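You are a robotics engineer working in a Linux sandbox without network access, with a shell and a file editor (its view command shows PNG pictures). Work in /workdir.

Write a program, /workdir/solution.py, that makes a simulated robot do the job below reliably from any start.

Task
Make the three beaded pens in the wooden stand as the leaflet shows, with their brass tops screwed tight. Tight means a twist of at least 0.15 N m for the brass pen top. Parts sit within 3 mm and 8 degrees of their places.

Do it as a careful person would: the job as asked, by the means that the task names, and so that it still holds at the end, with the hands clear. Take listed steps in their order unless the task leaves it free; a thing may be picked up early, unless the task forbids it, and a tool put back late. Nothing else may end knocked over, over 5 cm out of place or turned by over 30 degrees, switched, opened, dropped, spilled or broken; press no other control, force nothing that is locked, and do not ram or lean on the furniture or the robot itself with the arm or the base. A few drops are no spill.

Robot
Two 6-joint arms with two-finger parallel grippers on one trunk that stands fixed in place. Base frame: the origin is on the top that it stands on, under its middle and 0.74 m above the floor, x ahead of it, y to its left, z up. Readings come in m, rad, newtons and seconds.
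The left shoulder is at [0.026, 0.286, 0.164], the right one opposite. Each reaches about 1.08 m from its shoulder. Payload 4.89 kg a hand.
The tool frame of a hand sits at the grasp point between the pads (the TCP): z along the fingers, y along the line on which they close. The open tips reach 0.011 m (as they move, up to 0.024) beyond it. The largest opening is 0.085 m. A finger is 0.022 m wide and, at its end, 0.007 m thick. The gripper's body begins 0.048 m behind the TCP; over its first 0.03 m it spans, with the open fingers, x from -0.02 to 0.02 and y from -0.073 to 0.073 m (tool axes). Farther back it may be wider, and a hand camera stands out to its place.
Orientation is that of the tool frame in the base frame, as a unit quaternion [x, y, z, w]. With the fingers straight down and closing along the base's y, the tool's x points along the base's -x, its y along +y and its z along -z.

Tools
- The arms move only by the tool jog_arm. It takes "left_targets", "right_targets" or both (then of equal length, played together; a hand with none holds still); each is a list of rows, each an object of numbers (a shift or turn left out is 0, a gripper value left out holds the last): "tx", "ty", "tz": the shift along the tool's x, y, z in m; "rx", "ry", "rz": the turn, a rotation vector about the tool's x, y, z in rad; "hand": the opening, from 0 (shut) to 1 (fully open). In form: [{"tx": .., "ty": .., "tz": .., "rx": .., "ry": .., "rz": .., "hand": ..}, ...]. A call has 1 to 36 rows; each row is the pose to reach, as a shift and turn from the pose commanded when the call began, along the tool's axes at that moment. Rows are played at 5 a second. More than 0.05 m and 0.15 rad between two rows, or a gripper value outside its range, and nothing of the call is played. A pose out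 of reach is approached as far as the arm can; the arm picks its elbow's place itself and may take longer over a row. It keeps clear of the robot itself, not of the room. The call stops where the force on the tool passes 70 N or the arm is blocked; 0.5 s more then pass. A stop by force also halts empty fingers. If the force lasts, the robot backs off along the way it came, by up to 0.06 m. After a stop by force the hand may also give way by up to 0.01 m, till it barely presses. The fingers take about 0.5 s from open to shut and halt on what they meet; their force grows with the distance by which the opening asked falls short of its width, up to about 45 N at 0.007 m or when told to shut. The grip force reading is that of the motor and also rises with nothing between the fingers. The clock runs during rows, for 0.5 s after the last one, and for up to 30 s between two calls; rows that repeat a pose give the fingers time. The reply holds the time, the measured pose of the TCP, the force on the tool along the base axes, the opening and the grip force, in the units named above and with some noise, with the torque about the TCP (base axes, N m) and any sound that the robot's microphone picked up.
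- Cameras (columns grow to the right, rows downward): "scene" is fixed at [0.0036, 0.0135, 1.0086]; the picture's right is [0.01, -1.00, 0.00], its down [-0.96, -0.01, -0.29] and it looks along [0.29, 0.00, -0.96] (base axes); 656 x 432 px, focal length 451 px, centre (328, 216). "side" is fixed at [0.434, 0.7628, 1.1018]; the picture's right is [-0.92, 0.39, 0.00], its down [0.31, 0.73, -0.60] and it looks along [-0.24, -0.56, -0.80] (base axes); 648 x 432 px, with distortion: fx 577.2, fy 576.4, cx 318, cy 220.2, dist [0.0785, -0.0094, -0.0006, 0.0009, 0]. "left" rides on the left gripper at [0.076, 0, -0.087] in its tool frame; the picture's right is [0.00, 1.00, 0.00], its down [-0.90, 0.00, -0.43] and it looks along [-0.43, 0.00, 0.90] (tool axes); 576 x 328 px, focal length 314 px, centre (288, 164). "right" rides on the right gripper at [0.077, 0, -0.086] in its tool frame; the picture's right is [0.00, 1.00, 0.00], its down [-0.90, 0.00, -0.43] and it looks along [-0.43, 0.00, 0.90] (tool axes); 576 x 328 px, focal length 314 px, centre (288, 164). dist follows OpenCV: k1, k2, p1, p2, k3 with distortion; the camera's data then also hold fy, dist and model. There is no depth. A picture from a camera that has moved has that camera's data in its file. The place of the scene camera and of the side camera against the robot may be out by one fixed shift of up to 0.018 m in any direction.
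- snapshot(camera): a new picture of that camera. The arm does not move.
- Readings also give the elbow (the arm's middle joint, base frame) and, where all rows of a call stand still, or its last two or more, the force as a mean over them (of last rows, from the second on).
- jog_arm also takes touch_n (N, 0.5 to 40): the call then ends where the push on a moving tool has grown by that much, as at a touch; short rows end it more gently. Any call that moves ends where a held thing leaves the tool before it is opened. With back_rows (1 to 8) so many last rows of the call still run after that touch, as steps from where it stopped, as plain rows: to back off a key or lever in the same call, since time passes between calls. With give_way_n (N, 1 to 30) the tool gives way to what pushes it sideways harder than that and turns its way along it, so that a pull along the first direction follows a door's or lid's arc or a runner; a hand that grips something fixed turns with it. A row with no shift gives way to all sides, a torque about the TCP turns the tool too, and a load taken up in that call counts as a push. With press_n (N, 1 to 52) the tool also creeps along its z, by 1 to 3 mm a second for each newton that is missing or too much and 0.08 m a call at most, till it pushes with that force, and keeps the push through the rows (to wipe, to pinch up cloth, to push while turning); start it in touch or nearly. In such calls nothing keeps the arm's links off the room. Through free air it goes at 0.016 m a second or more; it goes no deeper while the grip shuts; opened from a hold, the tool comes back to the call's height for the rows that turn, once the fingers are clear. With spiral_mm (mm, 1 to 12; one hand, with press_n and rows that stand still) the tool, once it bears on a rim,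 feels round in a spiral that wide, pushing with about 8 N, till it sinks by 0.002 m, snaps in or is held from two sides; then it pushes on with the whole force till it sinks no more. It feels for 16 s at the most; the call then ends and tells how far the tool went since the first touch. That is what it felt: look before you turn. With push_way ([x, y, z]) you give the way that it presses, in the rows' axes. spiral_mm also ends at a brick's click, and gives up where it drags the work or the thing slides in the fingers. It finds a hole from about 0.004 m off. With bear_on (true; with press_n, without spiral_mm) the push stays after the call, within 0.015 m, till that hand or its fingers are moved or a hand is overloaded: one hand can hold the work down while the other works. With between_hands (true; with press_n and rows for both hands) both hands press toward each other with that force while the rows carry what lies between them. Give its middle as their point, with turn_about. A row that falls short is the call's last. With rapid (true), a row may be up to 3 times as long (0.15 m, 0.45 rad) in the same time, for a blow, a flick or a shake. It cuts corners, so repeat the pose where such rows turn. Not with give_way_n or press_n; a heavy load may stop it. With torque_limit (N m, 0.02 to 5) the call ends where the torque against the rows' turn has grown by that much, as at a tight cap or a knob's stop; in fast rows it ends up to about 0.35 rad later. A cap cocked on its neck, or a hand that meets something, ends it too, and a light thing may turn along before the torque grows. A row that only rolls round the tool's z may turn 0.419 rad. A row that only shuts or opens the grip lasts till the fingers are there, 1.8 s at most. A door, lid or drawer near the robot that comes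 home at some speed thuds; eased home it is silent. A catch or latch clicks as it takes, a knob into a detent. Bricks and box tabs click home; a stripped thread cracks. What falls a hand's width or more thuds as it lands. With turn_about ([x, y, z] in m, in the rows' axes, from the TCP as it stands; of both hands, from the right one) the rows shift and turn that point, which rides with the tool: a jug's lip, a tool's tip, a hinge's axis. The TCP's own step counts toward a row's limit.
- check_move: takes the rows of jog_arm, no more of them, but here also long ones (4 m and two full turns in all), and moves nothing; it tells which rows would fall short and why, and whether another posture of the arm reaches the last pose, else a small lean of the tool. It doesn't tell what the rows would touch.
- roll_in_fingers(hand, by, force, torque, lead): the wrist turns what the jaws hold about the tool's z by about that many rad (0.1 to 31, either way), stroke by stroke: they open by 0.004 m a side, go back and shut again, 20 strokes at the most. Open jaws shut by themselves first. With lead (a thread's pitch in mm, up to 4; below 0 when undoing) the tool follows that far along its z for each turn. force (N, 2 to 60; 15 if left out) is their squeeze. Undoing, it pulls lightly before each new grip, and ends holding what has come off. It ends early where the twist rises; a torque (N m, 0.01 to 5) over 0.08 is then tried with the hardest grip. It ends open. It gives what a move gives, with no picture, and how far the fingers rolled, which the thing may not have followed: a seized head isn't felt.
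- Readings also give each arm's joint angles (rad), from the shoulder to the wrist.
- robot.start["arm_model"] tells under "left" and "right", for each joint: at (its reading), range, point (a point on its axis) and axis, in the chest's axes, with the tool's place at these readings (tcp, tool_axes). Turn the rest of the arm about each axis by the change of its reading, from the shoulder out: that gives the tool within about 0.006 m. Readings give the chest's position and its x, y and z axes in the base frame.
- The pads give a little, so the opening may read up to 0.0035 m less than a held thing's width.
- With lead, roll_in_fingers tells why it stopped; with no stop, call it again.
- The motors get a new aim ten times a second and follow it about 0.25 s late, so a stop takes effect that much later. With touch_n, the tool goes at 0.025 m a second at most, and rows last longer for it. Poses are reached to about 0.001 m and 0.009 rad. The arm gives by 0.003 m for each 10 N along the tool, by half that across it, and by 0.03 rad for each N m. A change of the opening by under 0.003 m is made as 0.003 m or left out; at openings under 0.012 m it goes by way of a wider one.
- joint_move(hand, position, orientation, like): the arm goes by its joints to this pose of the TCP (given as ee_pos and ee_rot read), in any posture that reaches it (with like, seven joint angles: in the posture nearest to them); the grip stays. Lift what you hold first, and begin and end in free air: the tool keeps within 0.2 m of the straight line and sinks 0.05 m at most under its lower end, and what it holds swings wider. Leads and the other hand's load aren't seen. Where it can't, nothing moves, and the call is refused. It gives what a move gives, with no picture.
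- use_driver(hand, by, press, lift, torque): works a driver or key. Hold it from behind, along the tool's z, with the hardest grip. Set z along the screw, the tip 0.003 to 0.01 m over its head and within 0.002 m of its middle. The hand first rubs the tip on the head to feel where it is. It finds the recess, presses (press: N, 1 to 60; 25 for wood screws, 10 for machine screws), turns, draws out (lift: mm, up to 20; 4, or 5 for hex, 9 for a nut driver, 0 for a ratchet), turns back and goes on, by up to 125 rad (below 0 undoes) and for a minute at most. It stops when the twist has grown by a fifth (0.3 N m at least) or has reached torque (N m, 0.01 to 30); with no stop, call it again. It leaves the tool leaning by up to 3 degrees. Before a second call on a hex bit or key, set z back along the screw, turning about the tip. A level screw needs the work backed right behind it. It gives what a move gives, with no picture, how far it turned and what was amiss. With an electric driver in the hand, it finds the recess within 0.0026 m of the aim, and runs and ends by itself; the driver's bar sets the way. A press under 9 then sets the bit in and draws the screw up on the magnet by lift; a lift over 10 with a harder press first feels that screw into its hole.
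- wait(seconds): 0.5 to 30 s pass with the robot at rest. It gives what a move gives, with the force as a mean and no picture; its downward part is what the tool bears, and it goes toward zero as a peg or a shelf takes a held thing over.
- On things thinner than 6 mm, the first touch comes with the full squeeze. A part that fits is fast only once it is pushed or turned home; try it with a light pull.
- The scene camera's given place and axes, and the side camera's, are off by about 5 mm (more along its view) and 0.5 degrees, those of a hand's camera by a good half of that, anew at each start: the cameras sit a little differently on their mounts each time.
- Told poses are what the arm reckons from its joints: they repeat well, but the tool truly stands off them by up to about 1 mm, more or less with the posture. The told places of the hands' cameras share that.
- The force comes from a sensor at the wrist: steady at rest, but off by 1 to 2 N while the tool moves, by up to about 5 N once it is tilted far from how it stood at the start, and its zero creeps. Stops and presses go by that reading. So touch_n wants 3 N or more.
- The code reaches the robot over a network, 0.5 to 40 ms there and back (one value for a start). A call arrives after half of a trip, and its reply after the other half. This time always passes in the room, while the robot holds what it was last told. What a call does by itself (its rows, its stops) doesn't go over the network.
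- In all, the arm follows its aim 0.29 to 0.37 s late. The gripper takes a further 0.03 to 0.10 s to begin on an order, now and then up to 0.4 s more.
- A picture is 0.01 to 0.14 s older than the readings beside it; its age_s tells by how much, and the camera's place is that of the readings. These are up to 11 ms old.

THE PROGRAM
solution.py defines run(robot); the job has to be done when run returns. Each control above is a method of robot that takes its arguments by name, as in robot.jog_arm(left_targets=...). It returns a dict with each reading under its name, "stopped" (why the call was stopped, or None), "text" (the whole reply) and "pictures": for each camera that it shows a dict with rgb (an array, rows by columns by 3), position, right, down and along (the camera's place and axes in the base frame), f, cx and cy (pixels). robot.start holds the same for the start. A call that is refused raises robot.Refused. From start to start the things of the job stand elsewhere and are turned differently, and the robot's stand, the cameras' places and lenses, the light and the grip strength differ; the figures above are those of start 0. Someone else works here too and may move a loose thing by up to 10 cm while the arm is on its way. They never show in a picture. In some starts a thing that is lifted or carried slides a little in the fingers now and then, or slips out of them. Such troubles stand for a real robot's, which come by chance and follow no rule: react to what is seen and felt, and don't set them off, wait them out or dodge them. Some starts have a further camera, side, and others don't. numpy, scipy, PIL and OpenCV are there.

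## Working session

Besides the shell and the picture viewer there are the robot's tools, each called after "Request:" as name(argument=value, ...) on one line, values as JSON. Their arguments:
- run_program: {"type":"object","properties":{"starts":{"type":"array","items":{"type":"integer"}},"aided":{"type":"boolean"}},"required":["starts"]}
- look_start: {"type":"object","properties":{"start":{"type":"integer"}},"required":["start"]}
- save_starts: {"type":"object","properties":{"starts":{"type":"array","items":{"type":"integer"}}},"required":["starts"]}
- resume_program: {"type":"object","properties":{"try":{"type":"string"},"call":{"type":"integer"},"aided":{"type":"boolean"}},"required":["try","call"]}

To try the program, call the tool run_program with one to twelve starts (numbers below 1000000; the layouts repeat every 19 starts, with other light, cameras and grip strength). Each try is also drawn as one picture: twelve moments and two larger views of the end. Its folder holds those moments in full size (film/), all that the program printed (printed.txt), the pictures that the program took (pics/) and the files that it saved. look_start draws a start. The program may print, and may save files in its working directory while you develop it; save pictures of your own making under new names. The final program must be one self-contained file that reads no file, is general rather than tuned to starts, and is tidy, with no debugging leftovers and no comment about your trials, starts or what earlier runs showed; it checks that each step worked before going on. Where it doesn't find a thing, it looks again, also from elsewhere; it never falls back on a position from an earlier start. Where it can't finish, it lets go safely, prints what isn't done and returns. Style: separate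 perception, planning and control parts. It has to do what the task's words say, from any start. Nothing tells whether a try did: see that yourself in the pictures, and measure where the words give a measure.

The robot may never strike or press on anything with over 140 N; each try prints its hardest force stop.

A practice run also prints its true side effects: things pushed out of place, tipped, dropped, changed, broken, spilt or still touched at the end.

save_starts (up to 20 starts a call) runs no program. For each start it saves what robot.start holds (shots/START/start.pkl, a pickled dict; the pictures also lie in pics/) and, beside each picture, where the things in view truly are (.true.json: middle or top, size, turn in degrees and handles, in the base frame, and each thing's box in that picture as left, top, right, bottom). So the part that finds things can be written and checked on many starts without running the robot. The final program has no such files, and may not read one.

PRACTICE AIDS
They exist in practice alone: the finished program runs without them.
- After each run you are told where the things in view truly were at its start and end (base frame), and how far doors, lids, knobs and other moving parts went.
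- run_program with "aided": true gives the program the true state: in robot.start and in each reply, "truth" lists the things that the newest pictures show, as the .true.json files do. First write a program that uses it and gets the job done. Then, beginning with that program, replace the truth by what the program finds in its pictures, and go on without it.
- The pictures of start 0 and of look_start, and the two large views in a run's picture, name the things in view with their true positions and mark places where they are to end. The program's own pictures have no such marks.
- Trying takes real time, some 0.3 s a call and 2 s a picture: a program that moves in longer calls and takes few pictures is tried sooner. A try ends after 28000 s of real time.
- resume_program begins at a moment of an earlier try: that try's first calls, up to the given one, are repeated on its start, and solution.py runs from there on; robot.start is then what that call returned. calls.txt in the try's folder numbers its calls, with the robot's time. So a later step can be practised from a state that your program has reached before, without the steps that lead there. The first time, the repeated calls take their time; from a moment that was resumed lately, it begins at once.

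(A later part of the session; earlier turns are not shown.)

```bash
cd /workdir; python3 -c "
import json,pickle
for i in range(19):
    t=json.load(open(f'shots/{i}/pics/000_scene.true.json'))['things']
    s=''
    for x in sorted(t,key=lambda x:x['name'].split()[-1]+x['name'].split()[-2]+x['name']):
        n=x['name'].split()
        c=x['centre']
        if 'beadable' in n and n[0]!='blue': continue
        s+=' %s(%d,%d,%d%s%s)'%(n[0][:3]+n[-1][0].upper(),round(c[0]*1000),round(c[1]*1000),round(c[2]*1000),' T%d'%x['tilt'] if x['tilt'] else '', ' y%d'%x['yaw'] if 'stand' in n else '')
    print(i,len(t),s)
"
```

```text
0 16  oraB(305,230,18) whiB(305,170,18) yelB(195,230,18) greB(255,332,7) purB(142,253,7) teaB(394,318,7) bluB(306,17,8) pinB(247,192,16) redB(244,248,16) bluP(290,-290,75) wooS(209,-41,20 y-100) braT(375,-280,8) braT(241,-243,16) braT(238,-333,16)
1 16  oraB(405,330,18) whiB(405,270,18) yelB(295,330,18) greB(458,201,7) purB(198,372,7) teaB(212,250,7) bluB(465,238,8) pinB(384,384,16) redB(335,352,16) bluP(390,-190,75) wooS(283,-8,20 y-4) braT(252,157,8) braT(351,-190,16) braT(305,-250,21)
2 16  oraB(305,255,18) whiB(306,195,18) yelB(195,253,18) greB(141,9,7) purB(362,313,7) teaB(267,85,7) bluB(305,121,8) pinB(251,194,21) redB(250,254,21) bluP(290,-290,75) wooS(252,-51,20 y-70) braT(358,-176,8 T87) braT(238,-266,16) braT(221,-330,16)
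3 16  oraB(355,280,18) whiB(355,220,18) yelB(245,280,18) greB(315,421,7) purB(167,329,7) teaB(353,41,7) bluB(406,115,8) pinB(300,220,21) redB(300,280,21) bluP(340,-240,75) wooS(249,10,20 y-106) braT(243,-138,8 T87) braT(311,-181,16) braT(317,-272,16)
4 16  oraB(305,280,18) whiB(305,220,18) yelB(195,280,18) greB(369,271,7) purB(367,193,7) teaB(297,420,7) bluB(151,314,9 T114) pinB(250,220,21) redB(250,280,21) bluP(290,-240,75) wooS(191,16,20 y43) braT(186,-383,8) braT(259,-231,16) braT(205,-300,21)
5 16  oraB(305,280,18) whiB(305,220,18) yelB(195,280,18) greB(211,407,7 T180) purB(136,152,7) teaB(348,389,7) bluB(290,414,8) pinB(211,233,17 T66) redB(268,305,16) bluP(290,-240,75) wooS(243,-30,20 y-38) braT(148,-234,8) braT(239,-276,16) braT(205,-300,21)
6 16  oraB(402,232,18) whiB(404,172,18) yelB(292,230,18) greB(457,91,7) purB(313,362,7) teaB(256,179,7) bluB(212,255,8) pinB(363,197,16) redB(344,288,21 T5) bluP(390,-290,75) wooS(337,-26,20 y55) braT(371,-164,8) braT(358,-326,16) braT(326,-283,16)
7 16  oraB(405,280,18) whiB(405,220,18) yelB(295,280,18) greB(408,75,7) purB(402,384,7) teaB(239,396,7) bluB(444,256,8) pinB(350,220,21) redB(359,254,16) bluP(390,-240,75) wooS(309,-6,20 y99) braT(408,-131,8) braT(333,-235,16) braT(305,-300,21)
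8 16  oraB(355,230,18) whiB(355,170,18) yelB(245,230,18) greB(390,60,7) purB(408,225,7) teaB(176,230,7) bluB(409,335,8) pinB(290,282,16) redB(290,190,16) bluP(340,-290,75) wooS(303,-9,20 y-90) braT(177,79,8) braT(289,-292,16) braT(295,-251,16)
9 16  oraB(405,280,18) whiB(405,220,18) yelB(295,280,18) greB(201,133,7) purB(501,302,7) teaB(410,100,7) bluB(239,350,8) pinB(363,262,16) redB(315,336,17 T66) bluP(390,-240,75) wooS(328,-1,20 y-93) braT(463,-364,8) braT(355,-183,16) braT(305,-300,21)
10 16  oraB(408,273,18) whiB(410,213,18) yelB(299,271,18) greB(247,279,7) purB(232,234,7) teaB(448,203,7) bluB(298,372,8) pinB(363,231,16) redB(354,272,21) bluP(390,-240,75) wooS(312,9,20 y-103) braT(232,-226,8) braT(339,-208,16) braT(356,-280,16)
11 16  oraB(405,180,18) whiB(405,120,18) yelB(295,180,18) greB(273,308,7) purB(275,55,7) teaB(493,274,7) bluB(298,239,21 T5) pinB(353,147,16) redB(343,190,16) bluP(390,-340,75) wooS(342,-93,20 y90) braT(232,-375,8) braT(307,-284,22) braT(335,-340,16)
12 16  oraB(305,180,18) whiB(305,120,18) yelB(195,180,18) greB(371,13,7) purB(152,192,7) teaB(110,250,7) bluB(314,327,8) pinB(250,120,21) redB(230,193,16) bluP(290,-340,75) wooS(250,-139,20 y149) braT(221,-10,8) braT(228,-389,16) braT(239,-309,16)
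13 16  oraB(405,280,18) whiB(405,220,18) yelB(295,280,18) greB(197,205,7) purB(464,215,7) teaB(279,87,7) bluB(246,330,8) pinB(333,337,16) redB(350,280,21) bluP(390,-240,75) wooS(374,-6,20 y-102) braT(357,146,8) braT(349,-245,16) braT(298,-205,16 T180)
14 16  oraB(355,380,18) whiB(355,320,18) yelB(245,380,18) greB(406,338,7) purB(206,303,7) teaB(253,533,7) bluB(373,131,8) pinB(300,320,21) redB(325,422,16) bluP(340,-140,75) wooS(296,92,20 y-95) braT(204,32,8) braT(286,-96,16) braT(255,-200,21)
15 16  oraB(355,180,18) whiB(355,120,18) yelB(245,180,18) greB(174,169,7) purB(372,312,7) teaB(273,324,7) bluB(414,21,8) pinB(300,120,21) redB(326,219,16 T180) bluP(340,-340,75) wooS(295,-71,20 y-73) braT(201,0,8) braT(281,-312,16) braT(274,-382,16)
16 16  oraB(255,280,18) whiB(255,220,18) yelB(145,280,18) greB(95,270,7) purB(339,306,7) teaB(113,87,7) bluB(74,170,8) pinB(215,225,16) redB(200,280,21) bluP(240,-240,75) wooS(195,-32,20 y-19) braT(55,-232,8) braT(229,-270,16) braT(163,-189,17 T14)
17 16  oraB(408,297,18) whiB(404,237,18) yelB(298,305,18) greB(243,142,7) purB(409,399,7) teaB(451,349,7) bluB(325,199,8) pinB(356,254,16) redB(369,297,16) bluP(390,-240,75) wooS(354,-13,20 y56) braT(292,-300,17 T14) braT(354,-240,16) braT(331,-281,16)
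18 16  oraB(355,230,18) whiB(355,170,18) yelB(245,230,18) greB(352,352,7) purB(155,251,7) teaB(263,98,7) bluB(159,-127,8) pinB(300,170,21) redB(300,230,21) bluP(340,-290,75) wooS(322,-54,20 y-129) braT(248,-406,8) braT(285,-334,16) braT(249,-241,17 T13)
```

```bash
cd /workdir; python3 -c "
import cv2, numpy as np
ims=[cv2.imread(f'shots/{i}/pics/000_scene.png') for i in range(8,19)]
ims=[cv2.resize(i,(492,324),interpolation=cv2.INTER_AREA) for i in ims]
ims.append(ims[0]*0)
cv2.imwrite(f'tmp/g.png',np.vstack([np.hstack(ims[k:k+3]) for k in range(0,12,3)]))
"
```

```text
(no output)
```

View /workdir/tmp/g.png

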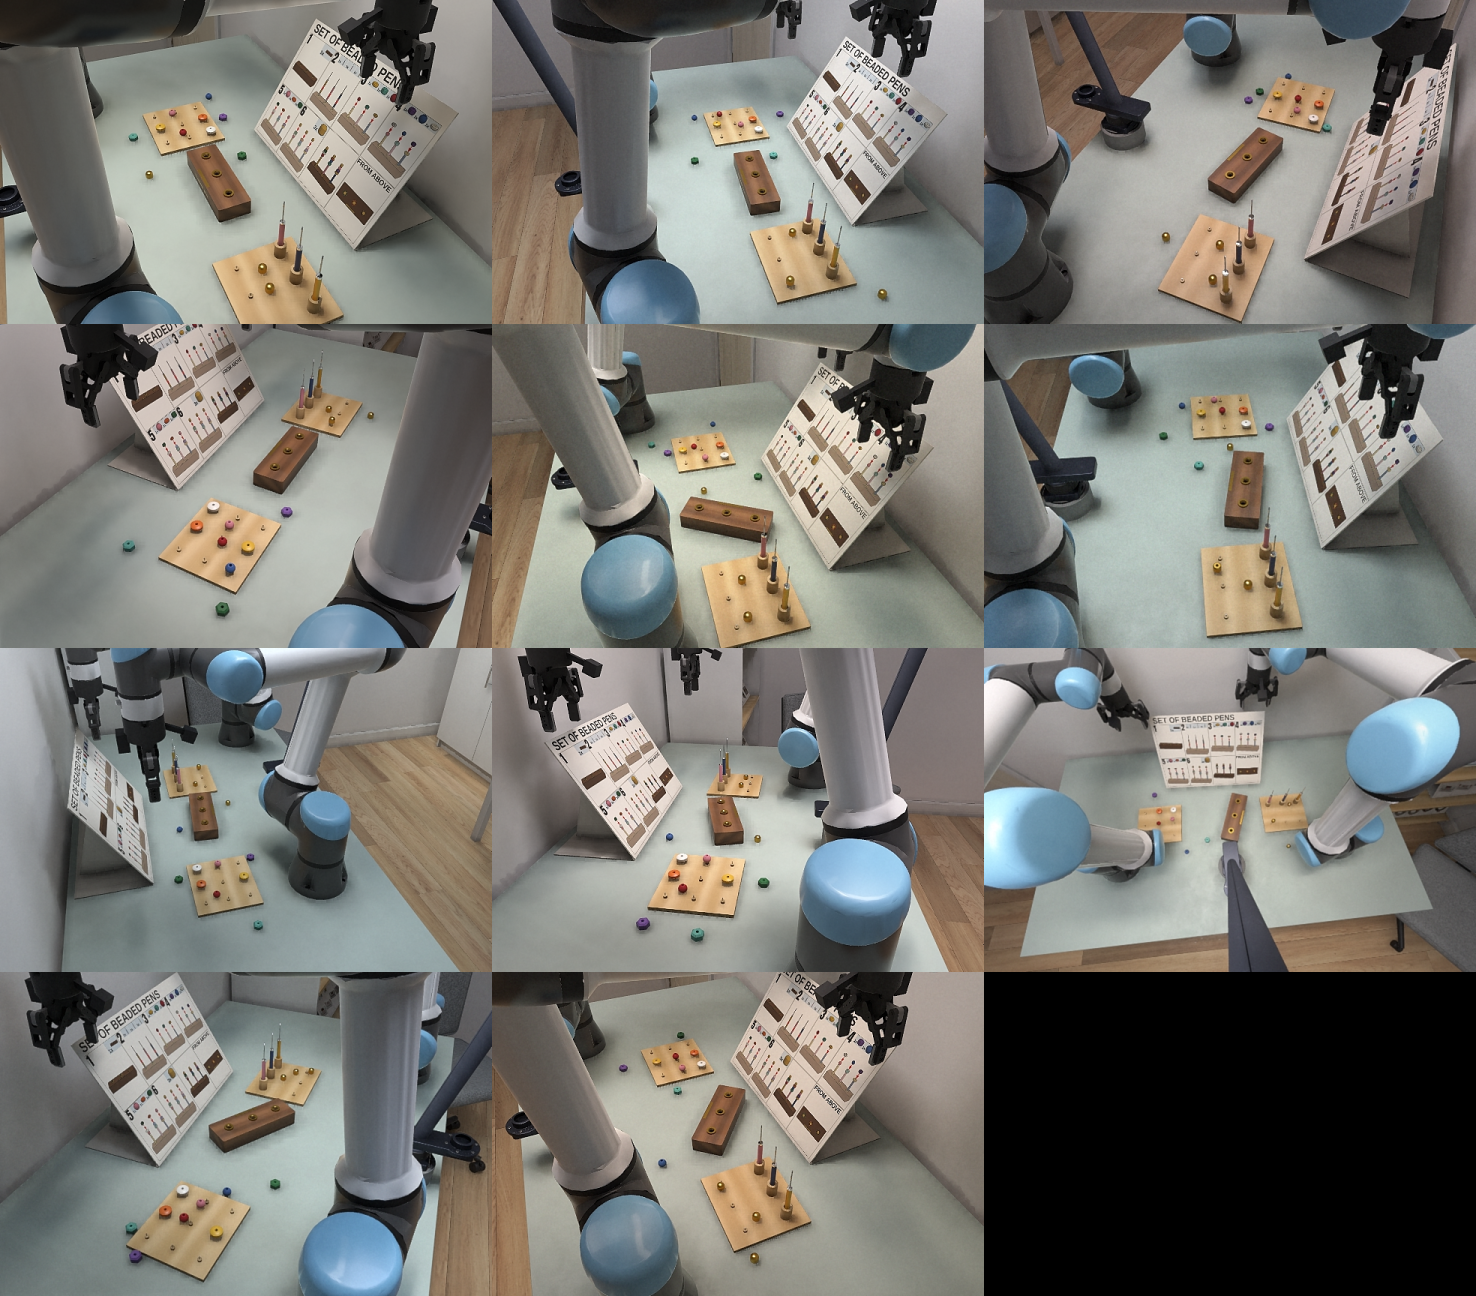

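```bash
cd /workdir; mkdir -p dev; cat > dev/base.py <<'EOF'
import numpy as np, cv2, pickle, time
from scipy.spatial.transform import Rotation as Rot

def Rz(a): return Rot.from_rotvec([0,0,a]).as_matrix()
def Ry(a): return Rot.from_rotvec([0,a,0]).as_matrix()
def Rx(a): return Rot.from_rotvec([a,0,0]).as_matrix()
DOWN=np.diag([-1.,1,-1])
class Arms:
    def __init__(s,robot):
        s.r=robot; s.last=robot.start; s.n=0
        s.cmd={h:s.pose(h) for h in('left','right')}
    def pose(s,h):
        return np.array(s.last[h+'_ee_pos'],float),Rot.from_quat(s.last[h+'_ee_rot']).as_matrix()
    def rows(s,h,way,hand=None,step=0.04,astep=0.13):
        p0,R0=s.cmd[h]; p,R=p0,R0; out=[]
        for q,Q in way:
            q=np.array(q,float)
            rv=Rot.from_matrix(R.T@Q).as_rotvec()
            n=max(1,int(np.ceil(max(np.linalg.norm(q-p)/step,np.linalg.norm(rv)/astep))))
            for i in range(1,n+1):
                out.append((p+(q-p)*i/n,R@Rot.from_rotvec(rv*i/n).as_matrix()))
            p,R=q,Q
        return out
    def play(s,h,poses,hand=None,**kw):
        for k in range(0,len(poses),36):
            p0,R0=s.cmd[h]; rows=[]
            for p,R in poses[k:k+36]:
                t=R0.T@(p-p0); r=Rot.from_matrix(R0.T@R).as_rotvec()
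                row=dict(zip(('tx','ty','tz','rx','ry','rz'),map(float,[*t,*r])))
                if hand is not None: row['hand']=hand
                rows.append(row)
            s.last=s.r.jog_arm(**{h+'_targets':rows},**kw)
            s.cmd[h]=poses[k:k+36][-1]
            if s.last['stopped']:
                print('STOP',s.last['stopped']); s.cmd[h]=s.pose(h); break
        return s.last
    def go(s,h,p,R,hand=None,step=0.04,**kw):
        return s.play(h,s.rows(h,[(p,R)],step=step),hand,**kw)
    def snap(s,c,name=None):
        r=s.r.snapshot(camera=c); pic=r['pictures'][c]
        s.n+=1
        pickle.dump(dict(pic=pic,last={k:v for k,v in s.last.items() if k not in('pictures',)},truth=r.get('truth')),open(f'v{s.n:03d}_{name or c}.pkl','wb'))
        return pic
def camgo(A,h,cam,R,**kw):
    return A.go(h,np.array(cam)-R@np.array([0.076,0,-0.087]),R,**kw)
EOF
cat > dev/e1.py <<'EOF'
def run(robot):
    A=Arms(robot)
    T={t['name']:t for t in robot.start['truth']['things']} if isinstance(robot.start['truth'],dict) else {t['name']:t for t in robot.start['truth']}
    px,py,_=T['blue beadable pen']['centre']
    cx,cy=px+0.19,py+0.27
    p,R=A.pose('right'); A.go('right',[p[0],p[1],0.36],R); r=A.go('right',[0.35,-0.45,0.36],R)
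    print(r['text']); print(list(r['pictures']))
    p,R=A.pose('left'); A.go('left',[p[0],p[1],0.36],R)
    A.go('left',[cx-0.15,cy,0.36],R)
    R=Ry(-0.5)@DOWN
    camgo(A,'left',[cx-0.27,cy,0.30],R); A.snap('left')
    for dy in (0.105,-0.105):
        for dz in (0.05,-0.05):
            camgo(A,'left',[cx-0.17+dz*0.6,cy+dy,0.245+dz],R); r=A.last; print(r['left_ee_pos'],r['left_joint angles']); A.snap('left')
    print(A.last['text'])
EOF
cat dev/base.py dev/e1.py > solution.py
```

```text
(no output)
```

Request:
run_program(starts=[0], aided=true)

```text
start 0: the program ran to its end; ended at 14 s after 14 calls; force stops 0; side effects: none; picture: runs/002_start0/film.png
truly, at the start (base frame, m): wooden pen stand middle [0.209, -0.041, 0.02], turned -100.0 degrees; red round bead middle [0.244, 0.248, 0.016], turned 38.0 degrees; white disc bead middle [0.305, 0.17, 0.018], turned -90.0 degrees; green faceted bead middle [0.255, 0.332, 0.007], turned 65.0 degrees; gold beadable pen middle [0.29, -0.35, 0.075], turned -90.0 degrees; teal faceted bead middle [0.394, 0.318, 0.007], turned -153.0 degrees; blue round bead middle [0.306, 0.017, 0.008], turned -170.0 degrees; orange disc bead middle [0.305, 0.23, 0.018], turned -90.0 degrees; pink beadable pen middle [0.29, -0.23, 0.075], turned -90.0 degrees; yellow disc bead middle [0.195, 0.23, 0.018], turned -90.0 degrees; purple faceted bead middle [0.142, 0.253, 0.007], turned 156.0 degrees; pink round bead middle [0.247, 0.192, 0.016], turned -170.0 degrees; blue beadable pen middle [0.29, -0.29, 0.075], turned -90.0 degrees; brass pen top middle [0.375, -0.28, 0.008], turned 44.0 degrees; brass pen top middle [0.241, -0.243, 0.016], turned -9.0 degrees; brass pen top middle [0.238, -0.333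, 0.016], turned 167.0 degrees
truly, at the end (base frame, m): wooden pen stand middle [0.209, -0.041, 0.02], turned -100.0 degrees; red round bead middle [0.244, 0.248, 0.016], turned 38.0 degrees; white disc bead middle [0.305, 0.17, 0.018], turned -90.0 degrees; green faceted bead middle [0.255, 0.332, 0.007], turned 65.0 degrees; gold beadable pen middle [0.29, -0.35, 0.075], turned -90.0 degrees; teal faceted bead middle [0.394, 0.318, 0.007], turned -153.0 degrees; blue round bead middle [0.306, 0.017, 0.008], turned -170.0 degrees; orange disc bead middle [0.305, 0.23, 0.018], turned -90.0 degrees; pink beadable pen middle [0.29, -0.23, 0.075], turned -90.0 degrees; yellow disc bead middle [0.195, 0.23, 0.018], turned -90.0 degrees; purple faceted bead middle [0.142, 0.253, 0.007], turned 156.0 degrees; pink round bead middle [0.247, 0.192, 0.016], turned -170.0 degrees; blue beadable pen middle [0.29, -0.29, 0.075], turned -90.0 degrees; brass pen top middle [0.375, -0.28, 0.008], turned 44.0 degrees; brass pen top middle [0.241, -0.243, 0.016], turned -9.0 degrees; brass pen top middle [0.238, -0.333, 0.016], turned 167.0 degrees
time: 3.5
left_ee_pos: [0.537, 0.1619, 0.3294]
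left_ee_rot: [0.0, 1.0, 0.0, 0.0]
left_contact_force: [-0.1, -0.1, -0.1]
left_torque: [0.01, -0.02, 0.0]
left_opening: 0.0853
left_finger_force: 0.0
left_joint angles: [0.246, 0.08, 0.0, 1.532, 1.613, 1.571, 0.246]
left_elbow: [0.0909, 0.405, 0.5881]
right_ee_pos: [0.3505, -0.4491, 0.3596]
right_ee_rot: [0.0, 1.0, 0.001, 0.002]
right_contact_force: [0.3, 0.1, 0.2]
right_torque: [0.0, 0.06, 0.0]
right_opening: 0.0853
right_finger_force: 0.1
right_joint angles: [-0.579, -0.56, 0.0, 1.932, 1.374, 1.567, -0.579]
right_elbow: [-0.1252, -0.2899, 0.5239]
right joints allow a turn about the tool's z of: [3.491, -2.443]
chest position: [0.0, -0.0001, 0.1639]
chest axes: [[1.0, -0.0001, 0.0], [0.0001, 1.0, 0.0], [0.0, 0.0, 1.0]]
[]
[0.4485, 0.0848, 0.2548] [0.574, -0.087, 0.0, 2.084, 2.426, 1.834, 0.517]
[0.3884, 0.0845, 0.1553] [0.665, -0.024, 0.0, 2.323, 2.707, 1.874, 0.602]
[0.4486, -0.1254, 0.2545] [0.887, 0.316, 0.0, 1.6, 2.246, 1.955, 0.824]
[0.3881, -0.1254, 0.1552] [0.97, 0.367, 0.0, 1.81, 2.477, 1.981, 0.908]
time: 14.4
left_ee_pos: [0.3881, -0.1254, 0.1552]
left_ee_rot: [0.0, 0.969, 0.001, 0.249]
left_contact_force: [-1.0, -0.6, 0.5]
left_torque: [0.1, -0.08, 0.05]
left_opening: 0.0853
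left_finger_force: 0.1
left_joint angles: [0.97, 0.367, 0.0, 1.81, 2.477, 1.981, 0.908]
left_elbow: [0.14, 0.2909, 0.561]
right_ee_pos: [0.3494, -0.4491, 0.3597]
right_ee_rot: [0.0, 1.0, 0.0, 0.0]
right_contact_force: [0.5, 0.1, 0.2]
right_torque: [0.01, 0.08, 0.0]
right_opening: 0.0853
right_finger_force: 0.0
right_joint angles: [-0.579, -0.56, 0.0, 1.932, 1.372, 1.571, -0.578]
right_elbow: [-0.1251, -0.2909, 0.5239]
left joints allow a turn about the tool's z of: [3.84, -2.094]
chest position: [0.0, -0.0001, 0.1639]
chest axes: [[1.0, 0.0, 0.0], [0.0, 1.0, 0.0], [0.0, 0.0, 1.0]]
```

```bash
cd /workdir; ls -R runs/002_start0 | head -60; cat runs/002_start0/calls.txt
```

```text
runs/002_start0:
calls.txt
film
film.png
pics
printed.txt
solution.py
v001_left.pkl
v002_left.pkl
v003_left.pkl
v004_left.pkl
v005_left.pkl

runs/002_start0/film:
00_0s.png
01_0s.png
02_6s.png
03_6s.png
04_6s.png
05_6s.png
06_13s.png
07_13s.png
08_13s.png
09_13s.png
10_14s.png
11_14s.png

runs/002_start0/pics:
000_left.json
000_left.png
000_right.json
000_right.png
000_scene.json
000_scene.png
000_side.json
000_side.png
007_left.json
007_left.png
009_left.json
009_left.png
011_left.json
011_left.png
014_left.json
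014_left.png
016_left.json
016_left.png
1 1.2 s jog_arm
2 3.5 s jog_arm
3 4.3 s jog_arm
4 6.4 s jog_arm
5 7.9 s jog_arm
6 7.9 s snapshot
7 9.6 s jog_arm
8 9.7 s snapshot
9 10.9 s jog_arm
10 11.0 s snapshot
11 13.1 s jog_arm
12 13.1 s snapshot
13 14.4 s jog_arm
14 14.4 s snapshot
```

```bash
cd /workdir; python3 -c "
import cv2, numpy as np
d='runs/002_start0/pics/'
ims=[cv2.imread(d+f'{i:03d}_left.png')[::-1,::-1] for i in (7,9,11,14,16)]
cv2.imwrite('tmp/a.png',cv2.resize(ims[0],None,fx=2.4,fy=2.4,interpolation=cv2.INTER_CUBIC))
m=np.vstack([np.hstack([ims[1],ims[3]]),np.hstack([ims[2],ims[4]])])
cv2.imwrite('tmp/b.png',cv2.resize(m,None,fx=1.5,fy=1.5,interpolation=cv2.INTER_CUBIC))
"
```

```text
(no output)
```

View /workdir/tmp/a.png

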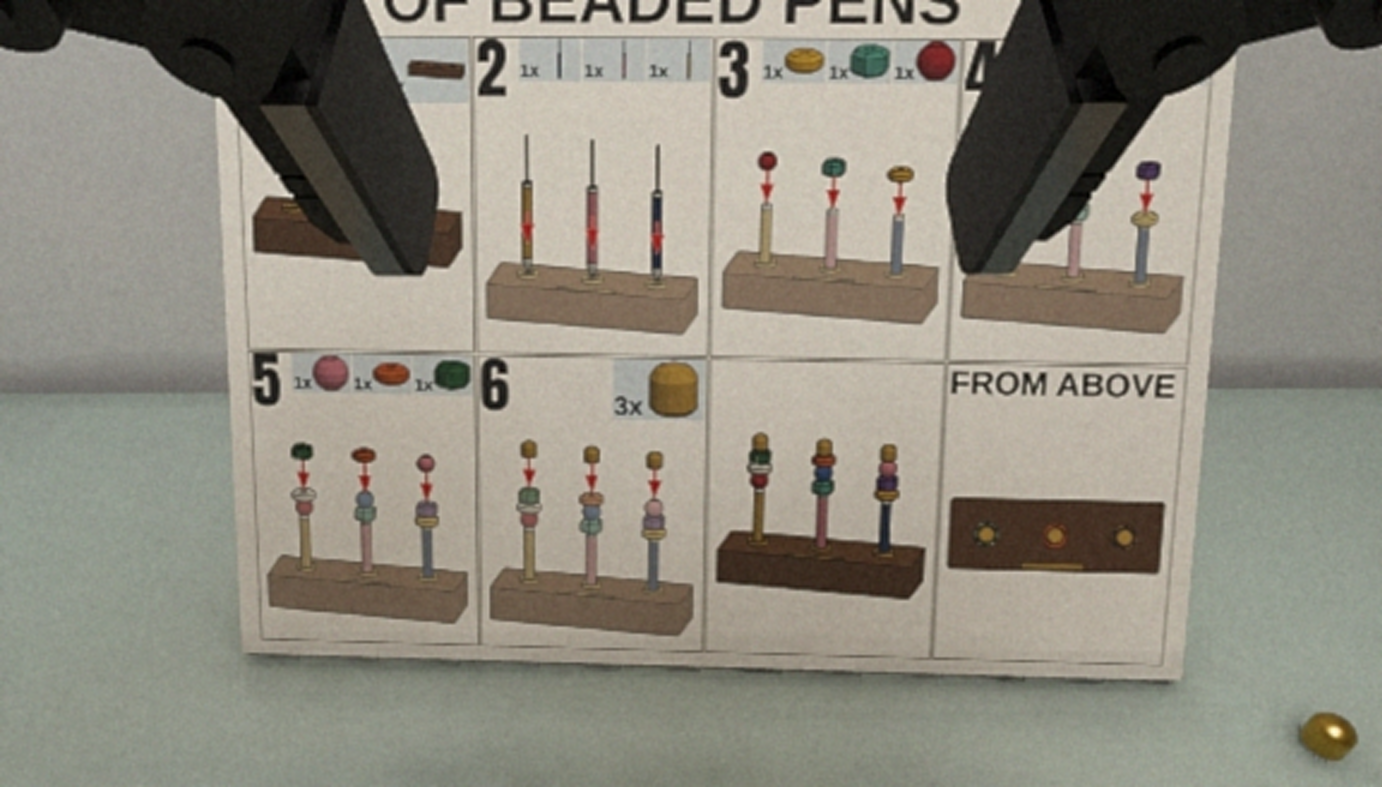

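View /workdir/tmp/b.png

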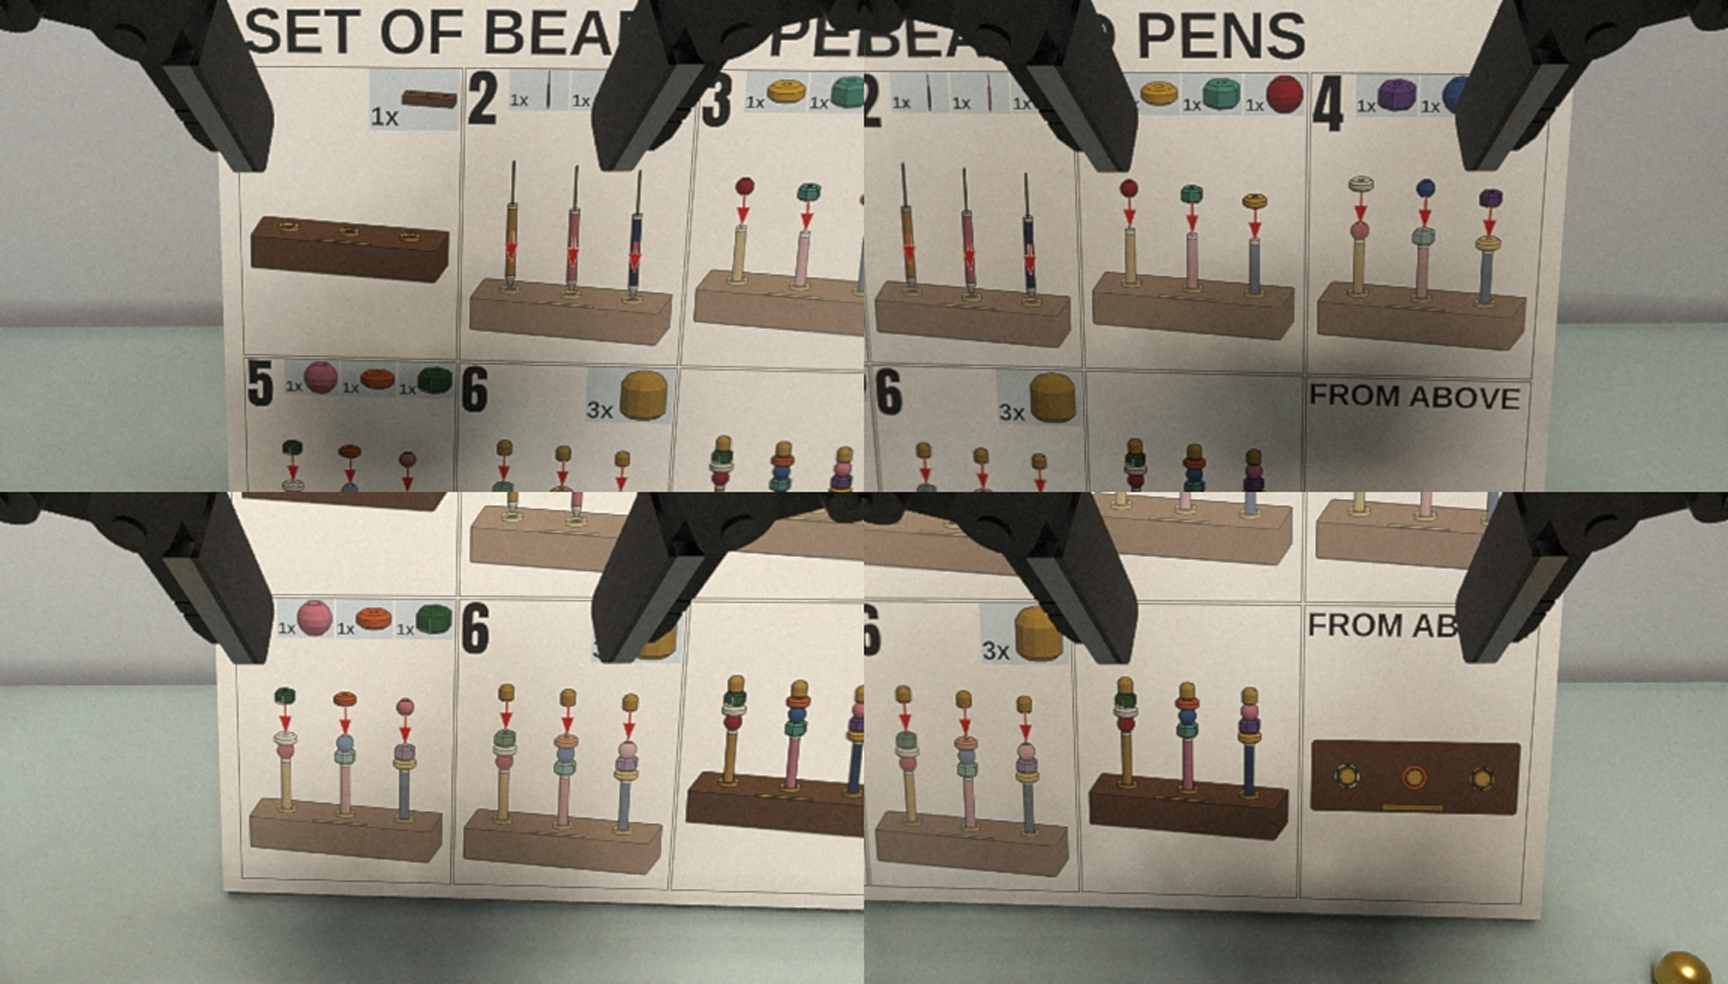

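```bash
cd /workdir; cat >> dev/base.py <<'EOF'
def truth(r):
    t=r['truth']; t=t['things'] if isinstance(t,dict) else t
    T={}
    for x in t:
        n=x['name']; k=1
        while n in T: k+=1; n=x['name']+str(k)
        T[n]=x
    return T
def lookat(A,h,target,dist,yaw=0,pitch=0,uv=(0,-0.0)):
    R=Rz(yaw)@Ry(-pitch)@DOWN
    d=R@np.array([-0.43,0,0.903])
    return camgo(A,h,np.array(target)-d*dist,R)
EOF
cat > dev/e2.py <<'EOF'
def run(robot):
    A=Arms(robot)
    T=truth(robot.start)
    px,py,_=T['blue beadable pen']['centre']
    cx,cy=px+0.19,py+0.27
    p,R=A.pose('right'); A.go('right',[p[0],p[1],0.36],R); r=A.go('right',[0.35,-0.45,0.36],R)
    p,R=A.pose('left'); A.go('left',[p[0],p[1],0.36],R)
    A.go('left',[cx-0.15,cy,0.36],R)
    R=Ry(-0.5)@DOWN
    camgo(A,'left',[cx-0.26,cy,0.33],R); A.snap('left','leaf')
    A.go('left',[0.35,0.45,0.36],DOWN)
    # pens close
    A.go('right',[px-0.03,py,0.25],DOWN)
    lookat(A,'right',[px,py,0.08],0.2,pitch=0.6); A.snap('right','pens')
    lookat(A,'right',[px,py,0.10],0.16,pitch=0.75); A.snap('right','pens')
    A.go('right',[px-0.03,py,0.25],DOWN)
    s=T['wooden pen stand']['centre']
    A.go('right',[s[0],s[1],0.2],DOWN)
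    A.go('right',[s[0],s[1],0.06],DOWN); A.snap('right','stand')
    lookat(A,'right',[s[0],s[1],0.04],0.14,pitch=-0.44); A.snap('right','stand')
    A.go('right',[s[0],s[1],0.2],DOWN)
    for n,t in T.items():
        if 'top' in n and (t['tilt']>20):
            c=t['centre']
            A.go('right',[c[0],c[1],0.2],DOWN)
            A.go('right',[c[0],c[1],0.05],DOWN); A.snap('right','top')
            A.go('right',[c[0],c[1],0.2],DOWN)
    A.go('right',[0.35,-0.45,0.36],DOWN)
    c=T['orange disc bead']['centre']
    A.go('left',[c[0]-0.03,c[1],0.2],DOWN)
    A.go('left',[c[0]-0.03,c[1],0.05],DOWN); A.snap('left','beads')
    for n in('green faceted bead','blue round bead'):
        c=T[n]['centre']
        A.go('left',[c[0],c[1],0.1],DOWN)
        A.go('left',[c[0],c[1],0.035],DOWN); A.snap('left','beads')
        A.go('left',[c[0],c[1],0.1],DOWN)
EOF
cat dev/base.py dev/e2.py > solution.py
```

```text
(no output)
```

Request:
run_program(starts=[13], aided=true)

```text
start 13: the program ran to its end; ended at 43 s after 35 calls; force stops 0; side effects: none; picture: runs/003_start13/film.png
truly, at the start (base frame, m): wooden pen stand middle [0.374, -0.006, 0.02], turned -102.0 degrees; red round bead middle [0.35, 0.28, 0.021], turned -90.0 degrees; white disc bead middle [0.405, 0.22, 0.018], turned -90.0 degrees; green faceted bead middle [0.197, 0.205, 0.007], turned -112.0 degrees; gold beadable pen middle [0.39, -0.3, 0.075], turned -90.0 degrees; teal faceted bead middle [0.279, 0.087, 0.007], turned -89.0 degrees; blue round bead middle [0.246, 0.33, 0.008], turned 163.0 degrees; orange disc bead middle [0.405, 0.28, 0.018], turned -90.0 degrees; pink beadable pen middle [0.39, -0.18, 0.075], turned -90.0 degrees; yellow disc bead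 middle [0.295, 0.28, 0.018], turned -90.0 degrees; purple faceted bead middle [0.464, 0.215, 0.007], turned 29.0 degrees; pink round bead middle [0.333, 0.337, 0.016], turned 162.0 degrees; blue beadable pen middle [0.39, -0.24, 0.075], turned -90.0 degrees; brass pen top middle [0.357, 0.146, 0.008], turned 151.0 degrees; brass pen top middle [0.349, -0.245, 0.016], turned 98.0 degrees; brass pen top middle [0.298, -0.205, 0.016], turned 39.0 degrees
truly, at the end (base frame, m): wooden pen stand middle [0.374, -0.006, 0.02], turned -102.0 degrees; red round bead middle [0.35, 0.28, 0.021], turned -90.0 degrees; white disc bead middle [0.405, 0.22, 0.018], turned -90.0 degrees; green faceted bead middle [0.197, 0.205, 0.007], turned -112.0 degrees; gold beadable pen middle [0.39, -0.3, 0.075], turned -90.0 degrees; teal faceted bead middle [0.279, 0.087, 0.007], turned -89.0 degrees; blue round bead middle [0.246, 0.33, 0.008], turned 163.0 degrees; orange disc bead middle [0.405, 0.28, 0.018], turned -90.0 degrees; pink beadable pen middle [0.39, -0.18, 0.075], turned -90.0 degrees; yellow disc bead middle [0.295, 0.28, 0.018], turned -90.0 degrees; purple faceted bead middle [0.464, 0.215, 0.007], turned 29.0 degrees; pink round bead middle [0.333, 0.337, 0.016], turned 162.0 degrees; blue beadable pen middle [0.39, -0.24, 0.075], turned -90.0 degrees; brass pen top middle [0.357, 0.146, 0.008], turned 151.0 degrees; brass pen top middle [0.349, -0.245, 0.016], turned 98.0 degrees; brass pen top middle [0.298, -0.205, 0.016], turned 39.0 degrees
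```

```bash
cd /workdir; cat > dev/mont.py <<'EOF'
import sys,glob,pickle,cv2,numpy as np
def load(f): return pickle.load(open(f,'rb'))
def mont(ims,cols=2,scale=1.0,out='tmp/a.png'):
    ims=[cv2.resize(np.ascontiguousarray(i),None,fx=scale,fy=scale,interpolation=cv2.INTER_CUBIC if scale>1 else cv2.INTER_AREA) for i in ims]
    H=max(i.shape[0] for i in ims);W=max(i.shape[1] for i in ims)
    ims=[np.pad(i,((0,H-i.shape[0]),(0,W-i.shape[1]),(0,0))) for i in ims]
    while len(ims)%cols: ims.append(ims[0]*0)
    m=np.vstack([np.hstack(ims[k:k+cols]) for k in range(0,len(ims),cols)])
    cv2.imwrite(out,m[:,:,::-1])
if __name__=='__main__':
    fs=sorted(glob.glob(sys.argv[1]))
    mont([load(f)['pic']['rgb'][::-1,::-1] for f in fs],int(sys.argv[2]),float(sys.argv[3]))
EOF
python3 dev/mont.py 'runs/003_start13/v*.pkl' 3 1
```

```text
(no output)
```

View /workdir/tmp/a.png

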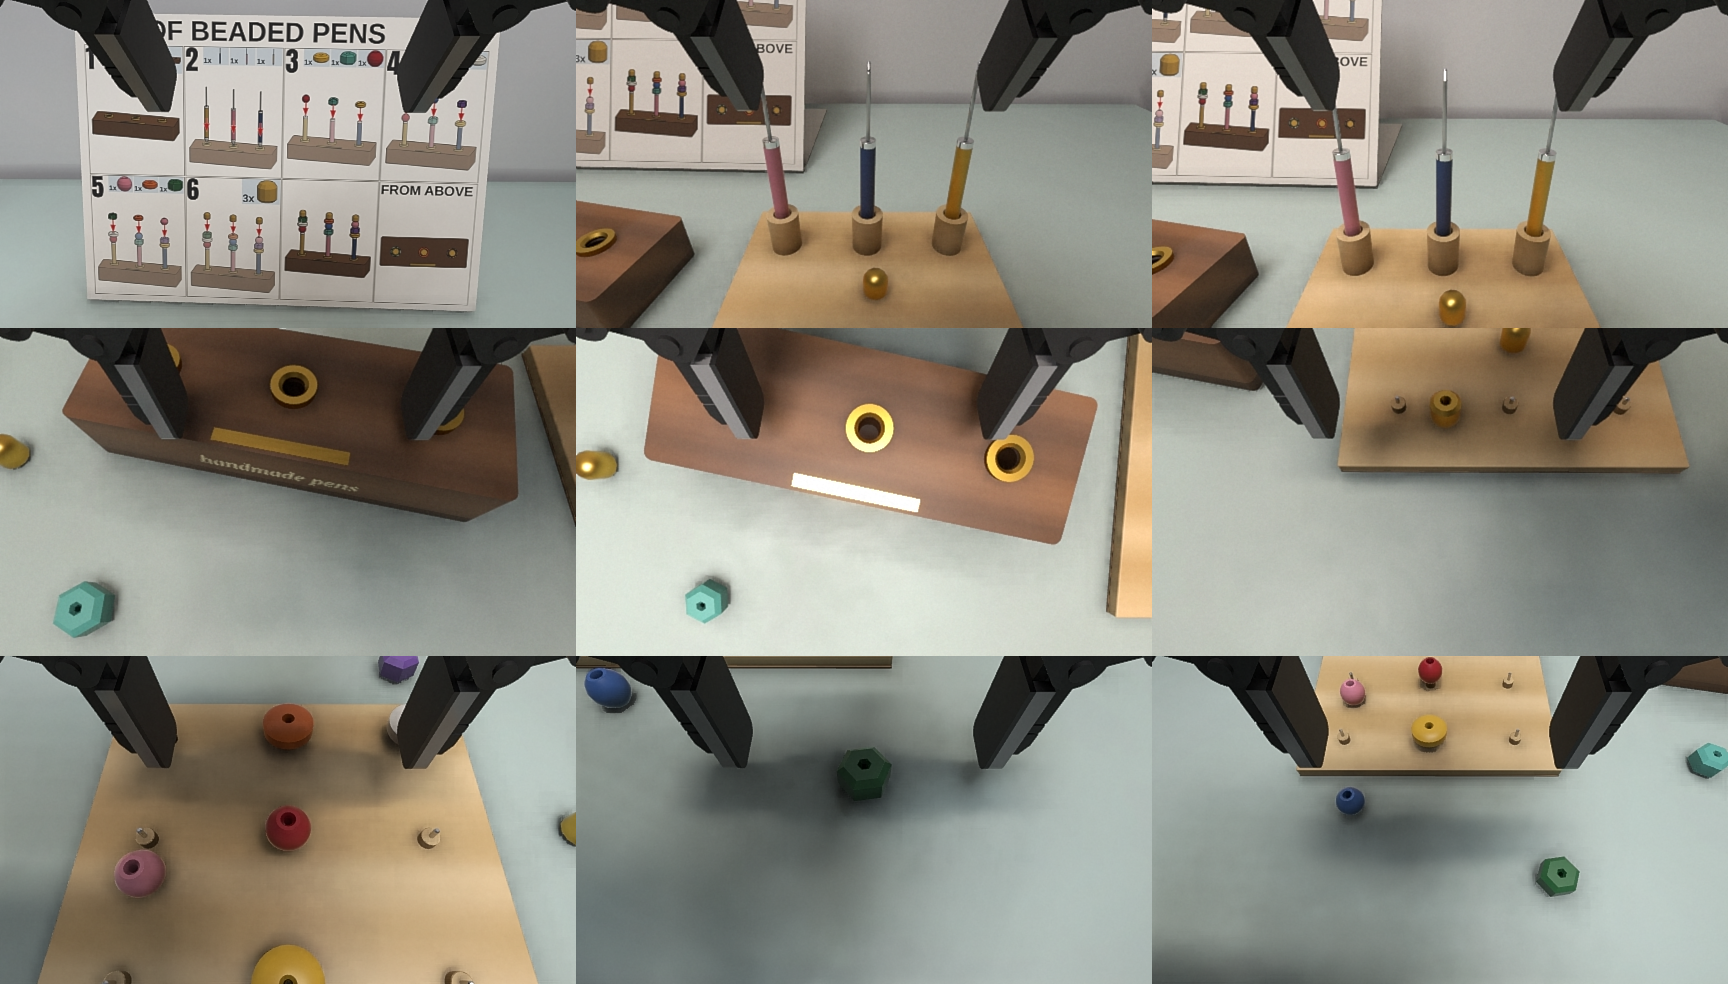

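```bash
cd /workdir; cat > dev/z.py <<'EOF'
import sys; sys.path.insert(0,'dev')
from mont import *
fs=sorted(glob.glob('runs/003_start13/v*.pkl'))
D=[load(f) for f in fs]
def crop(i,x,y,w,h,s): 
    im=D[i]['pic']['rgb'][::-1,::-1][y:y+h,x:x+w]
    return cv2.resize(np.ascontiguousarray(im),None,fx=s,fy=s,interpolation=cv2.INTER_CUBIC)
mont([crop(2,262,60,60,60,7),crop(2,262,130,60,60,7),crop(3,263,28,60,60,7),crop(4,263,70,60,60,7),crop(5,263,50,60,60,7),crop(6,258,42,60,60,7),crop(6,258,142,60,60,7),crop(7,258,85,60,60,7)],4,1)
print(D[-1]['last']['text'])
EOF
python3 dev/z.py
```

```text
time: 41.8
left_ee_pos: [0.2234, 0.2727, 0.1002]
left_ee_rot: [0.0, 1.0, 0.002, 0.001]
left_contact_force: [-1.2, -0.1, 0.6]
left_torque: [0.02, -0.18, 0.0]
left_opening: 0.0853
left_finger_force: 0.0
left_joint angles: [0.084, -0.77, 0.0, 2.67, 1.902, 1.574, 0.084]
left_elbow: [-0.2349, 0.438, 0.4691]
left hand out of reach, approached as far as the arm can: row 1 (row 1: the arm would meet the robot's body; short by 0.033 m and 0.0 rad)
right_ee_pos: [0.353, -0.4498, 0.3618]
right_ee_rot: [0.0, 0.999, 0.0, -0.047]
right_contact_force: [0.0, 0.3, -0.1]
right_torque: [-0.02, 0.01, -0.02]
right_opening: 0.0853
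right_finger_force: 0.0
right_joint angles: [-0.531, -0.485, 0.0, 1.873, 1.307, 1.618, -0.531]
right_elbow: [-0.107, -0.3139, 0.5401]
left joints allow a turn about the tool's z of: [0.0, -2.967]
chest position: [-0.0, -0.0, 0.164]
chest axes: [[1.0, 0.0, 0.0], [0.0, 1.0, 0.0], [0.0, 0.0, 1.0]]
```

View /workdir/tmp/a.png

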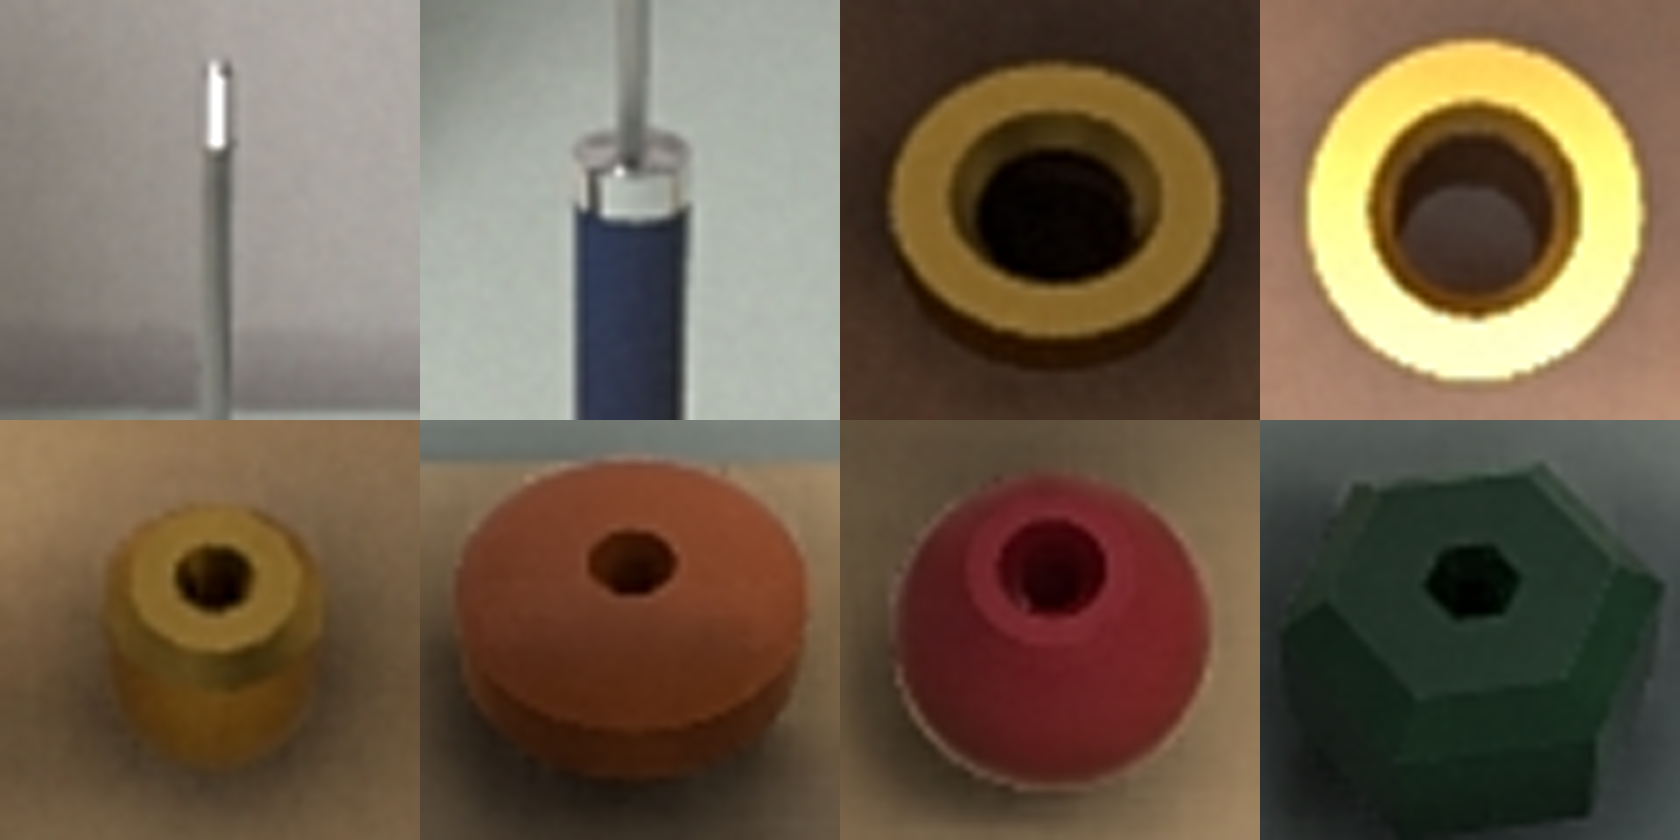

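```bash
cd /workdir; cat >> dev/base.py <<'EOF'
def short(r,h):
    f=r[h+'_contact_force'];t=r[h+'_torque']
    extra=[l for l in r['text'].split('\n') if not l.startswith(('left_','right_','chest','time:')) and 'joints allow' not in l]
    return f"t={r['time']} p={np.round(np.array(r[h+'_ee_pos'])*1000,1)} F={f} T={t} o={r[h+'_opening']*1000:.1f} g={r[h+'_finger_force']} stop={r['stopped']} {extra}"
def grip(A,h,w,n=1):
    p,R=A.cmd[h]
    return A.play(h,[(p,R)]*n,hand=float(np.clip(w/0.085,0,1)))
def chk(A,h,way):
    p0,R0=A.cmd[h]; rows=[]
    for p,R in way:
        t=R0.T@(np.array(p)-p0); r=Rot.from_matrix(R0.T@R).as_rotvec()
        rows.append(dict(zip(('tx','ty','tz','rx','ry','rz'),map(float,[*t,*r]))))
    return A.r.check_move(**{h+'_targets':rows})
EOF
cat > dev/e3.py <<'EOF'
def run(robot):
    A=Arms(robot)
    T=truth(robot.start)
    p,R=A.pose('right'); A.go('right',[p[0],p[1],0.36],R)
    p,R=A.pose('left'); A.go('left',[p[0],p[1],0.36],R); A.go('left',[0.35,0.5,0.36],R)
    r=chk(A,'left',[([0.35,0.3,0.1],DOWN),([0.3,0.3,0.03],DOWN),([0.25,0.3,0.03],DOWN),([0.2,0.3,0.03],DOWN),([0.3,0.2,0.03],DOWN)])
    print({k:v for k,v in r.items() if k!='pictures'})
    r=chk(A,'left',[([0.35,0.3,0.1],DOWN)])
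    print({k:v for k,v in r.items() if k!='pictures'})
    h='right'
    c=T['pink beadable pen']['centre']; s=T['wooden pen stand']['centre']
    A.go(h,[c[0],c[1],0.22],DOWN,hand=0.35)
    A.go(h,[c[0],c[1],0.14],DOWN); A.snap(h)
    A.go(h,[c[0],c[1],0.101],DOWN,touch_n=5); print(short(A.last,h)); A.snap(h)
    print(short(grip(A,h,0),h)); A.snap(h)
    A.go(h,[c[0],c[1],0.11],DOWN,step=0.003); print(short(A.last,h))
    A.go(h,[c[0],c[1],0.16],DOWN); print(short(A.last,h))
    A.go(h,[c[0],c[1],0.27],DOWN); 
    A.go(h,[s[0],s[1],0.27],DOWN); 
    A.go(h,[s[0],s[1],0.145],DOWN); print(short(A.last,h));A.snap(h)
    for z in np.arange(0.14,0.085,-0.005):
        A.go(h,[s[0],s[1],z],DOWN,touch_n=10); print(short(A.last,h))
        if A.last['stopped']: break
    A.snap(h)
    print(short(grip(A,h,0.03),h)); 
    A.go(h,[s[0],s[1],0.18],DOWN); A.snap(h)
    print(truth(robot.snapshot(camera='scene'))['pink beadable pen'])
EOF
cat dev/base.py dev/e3.py > solution.py
```

```text
(no output)
```

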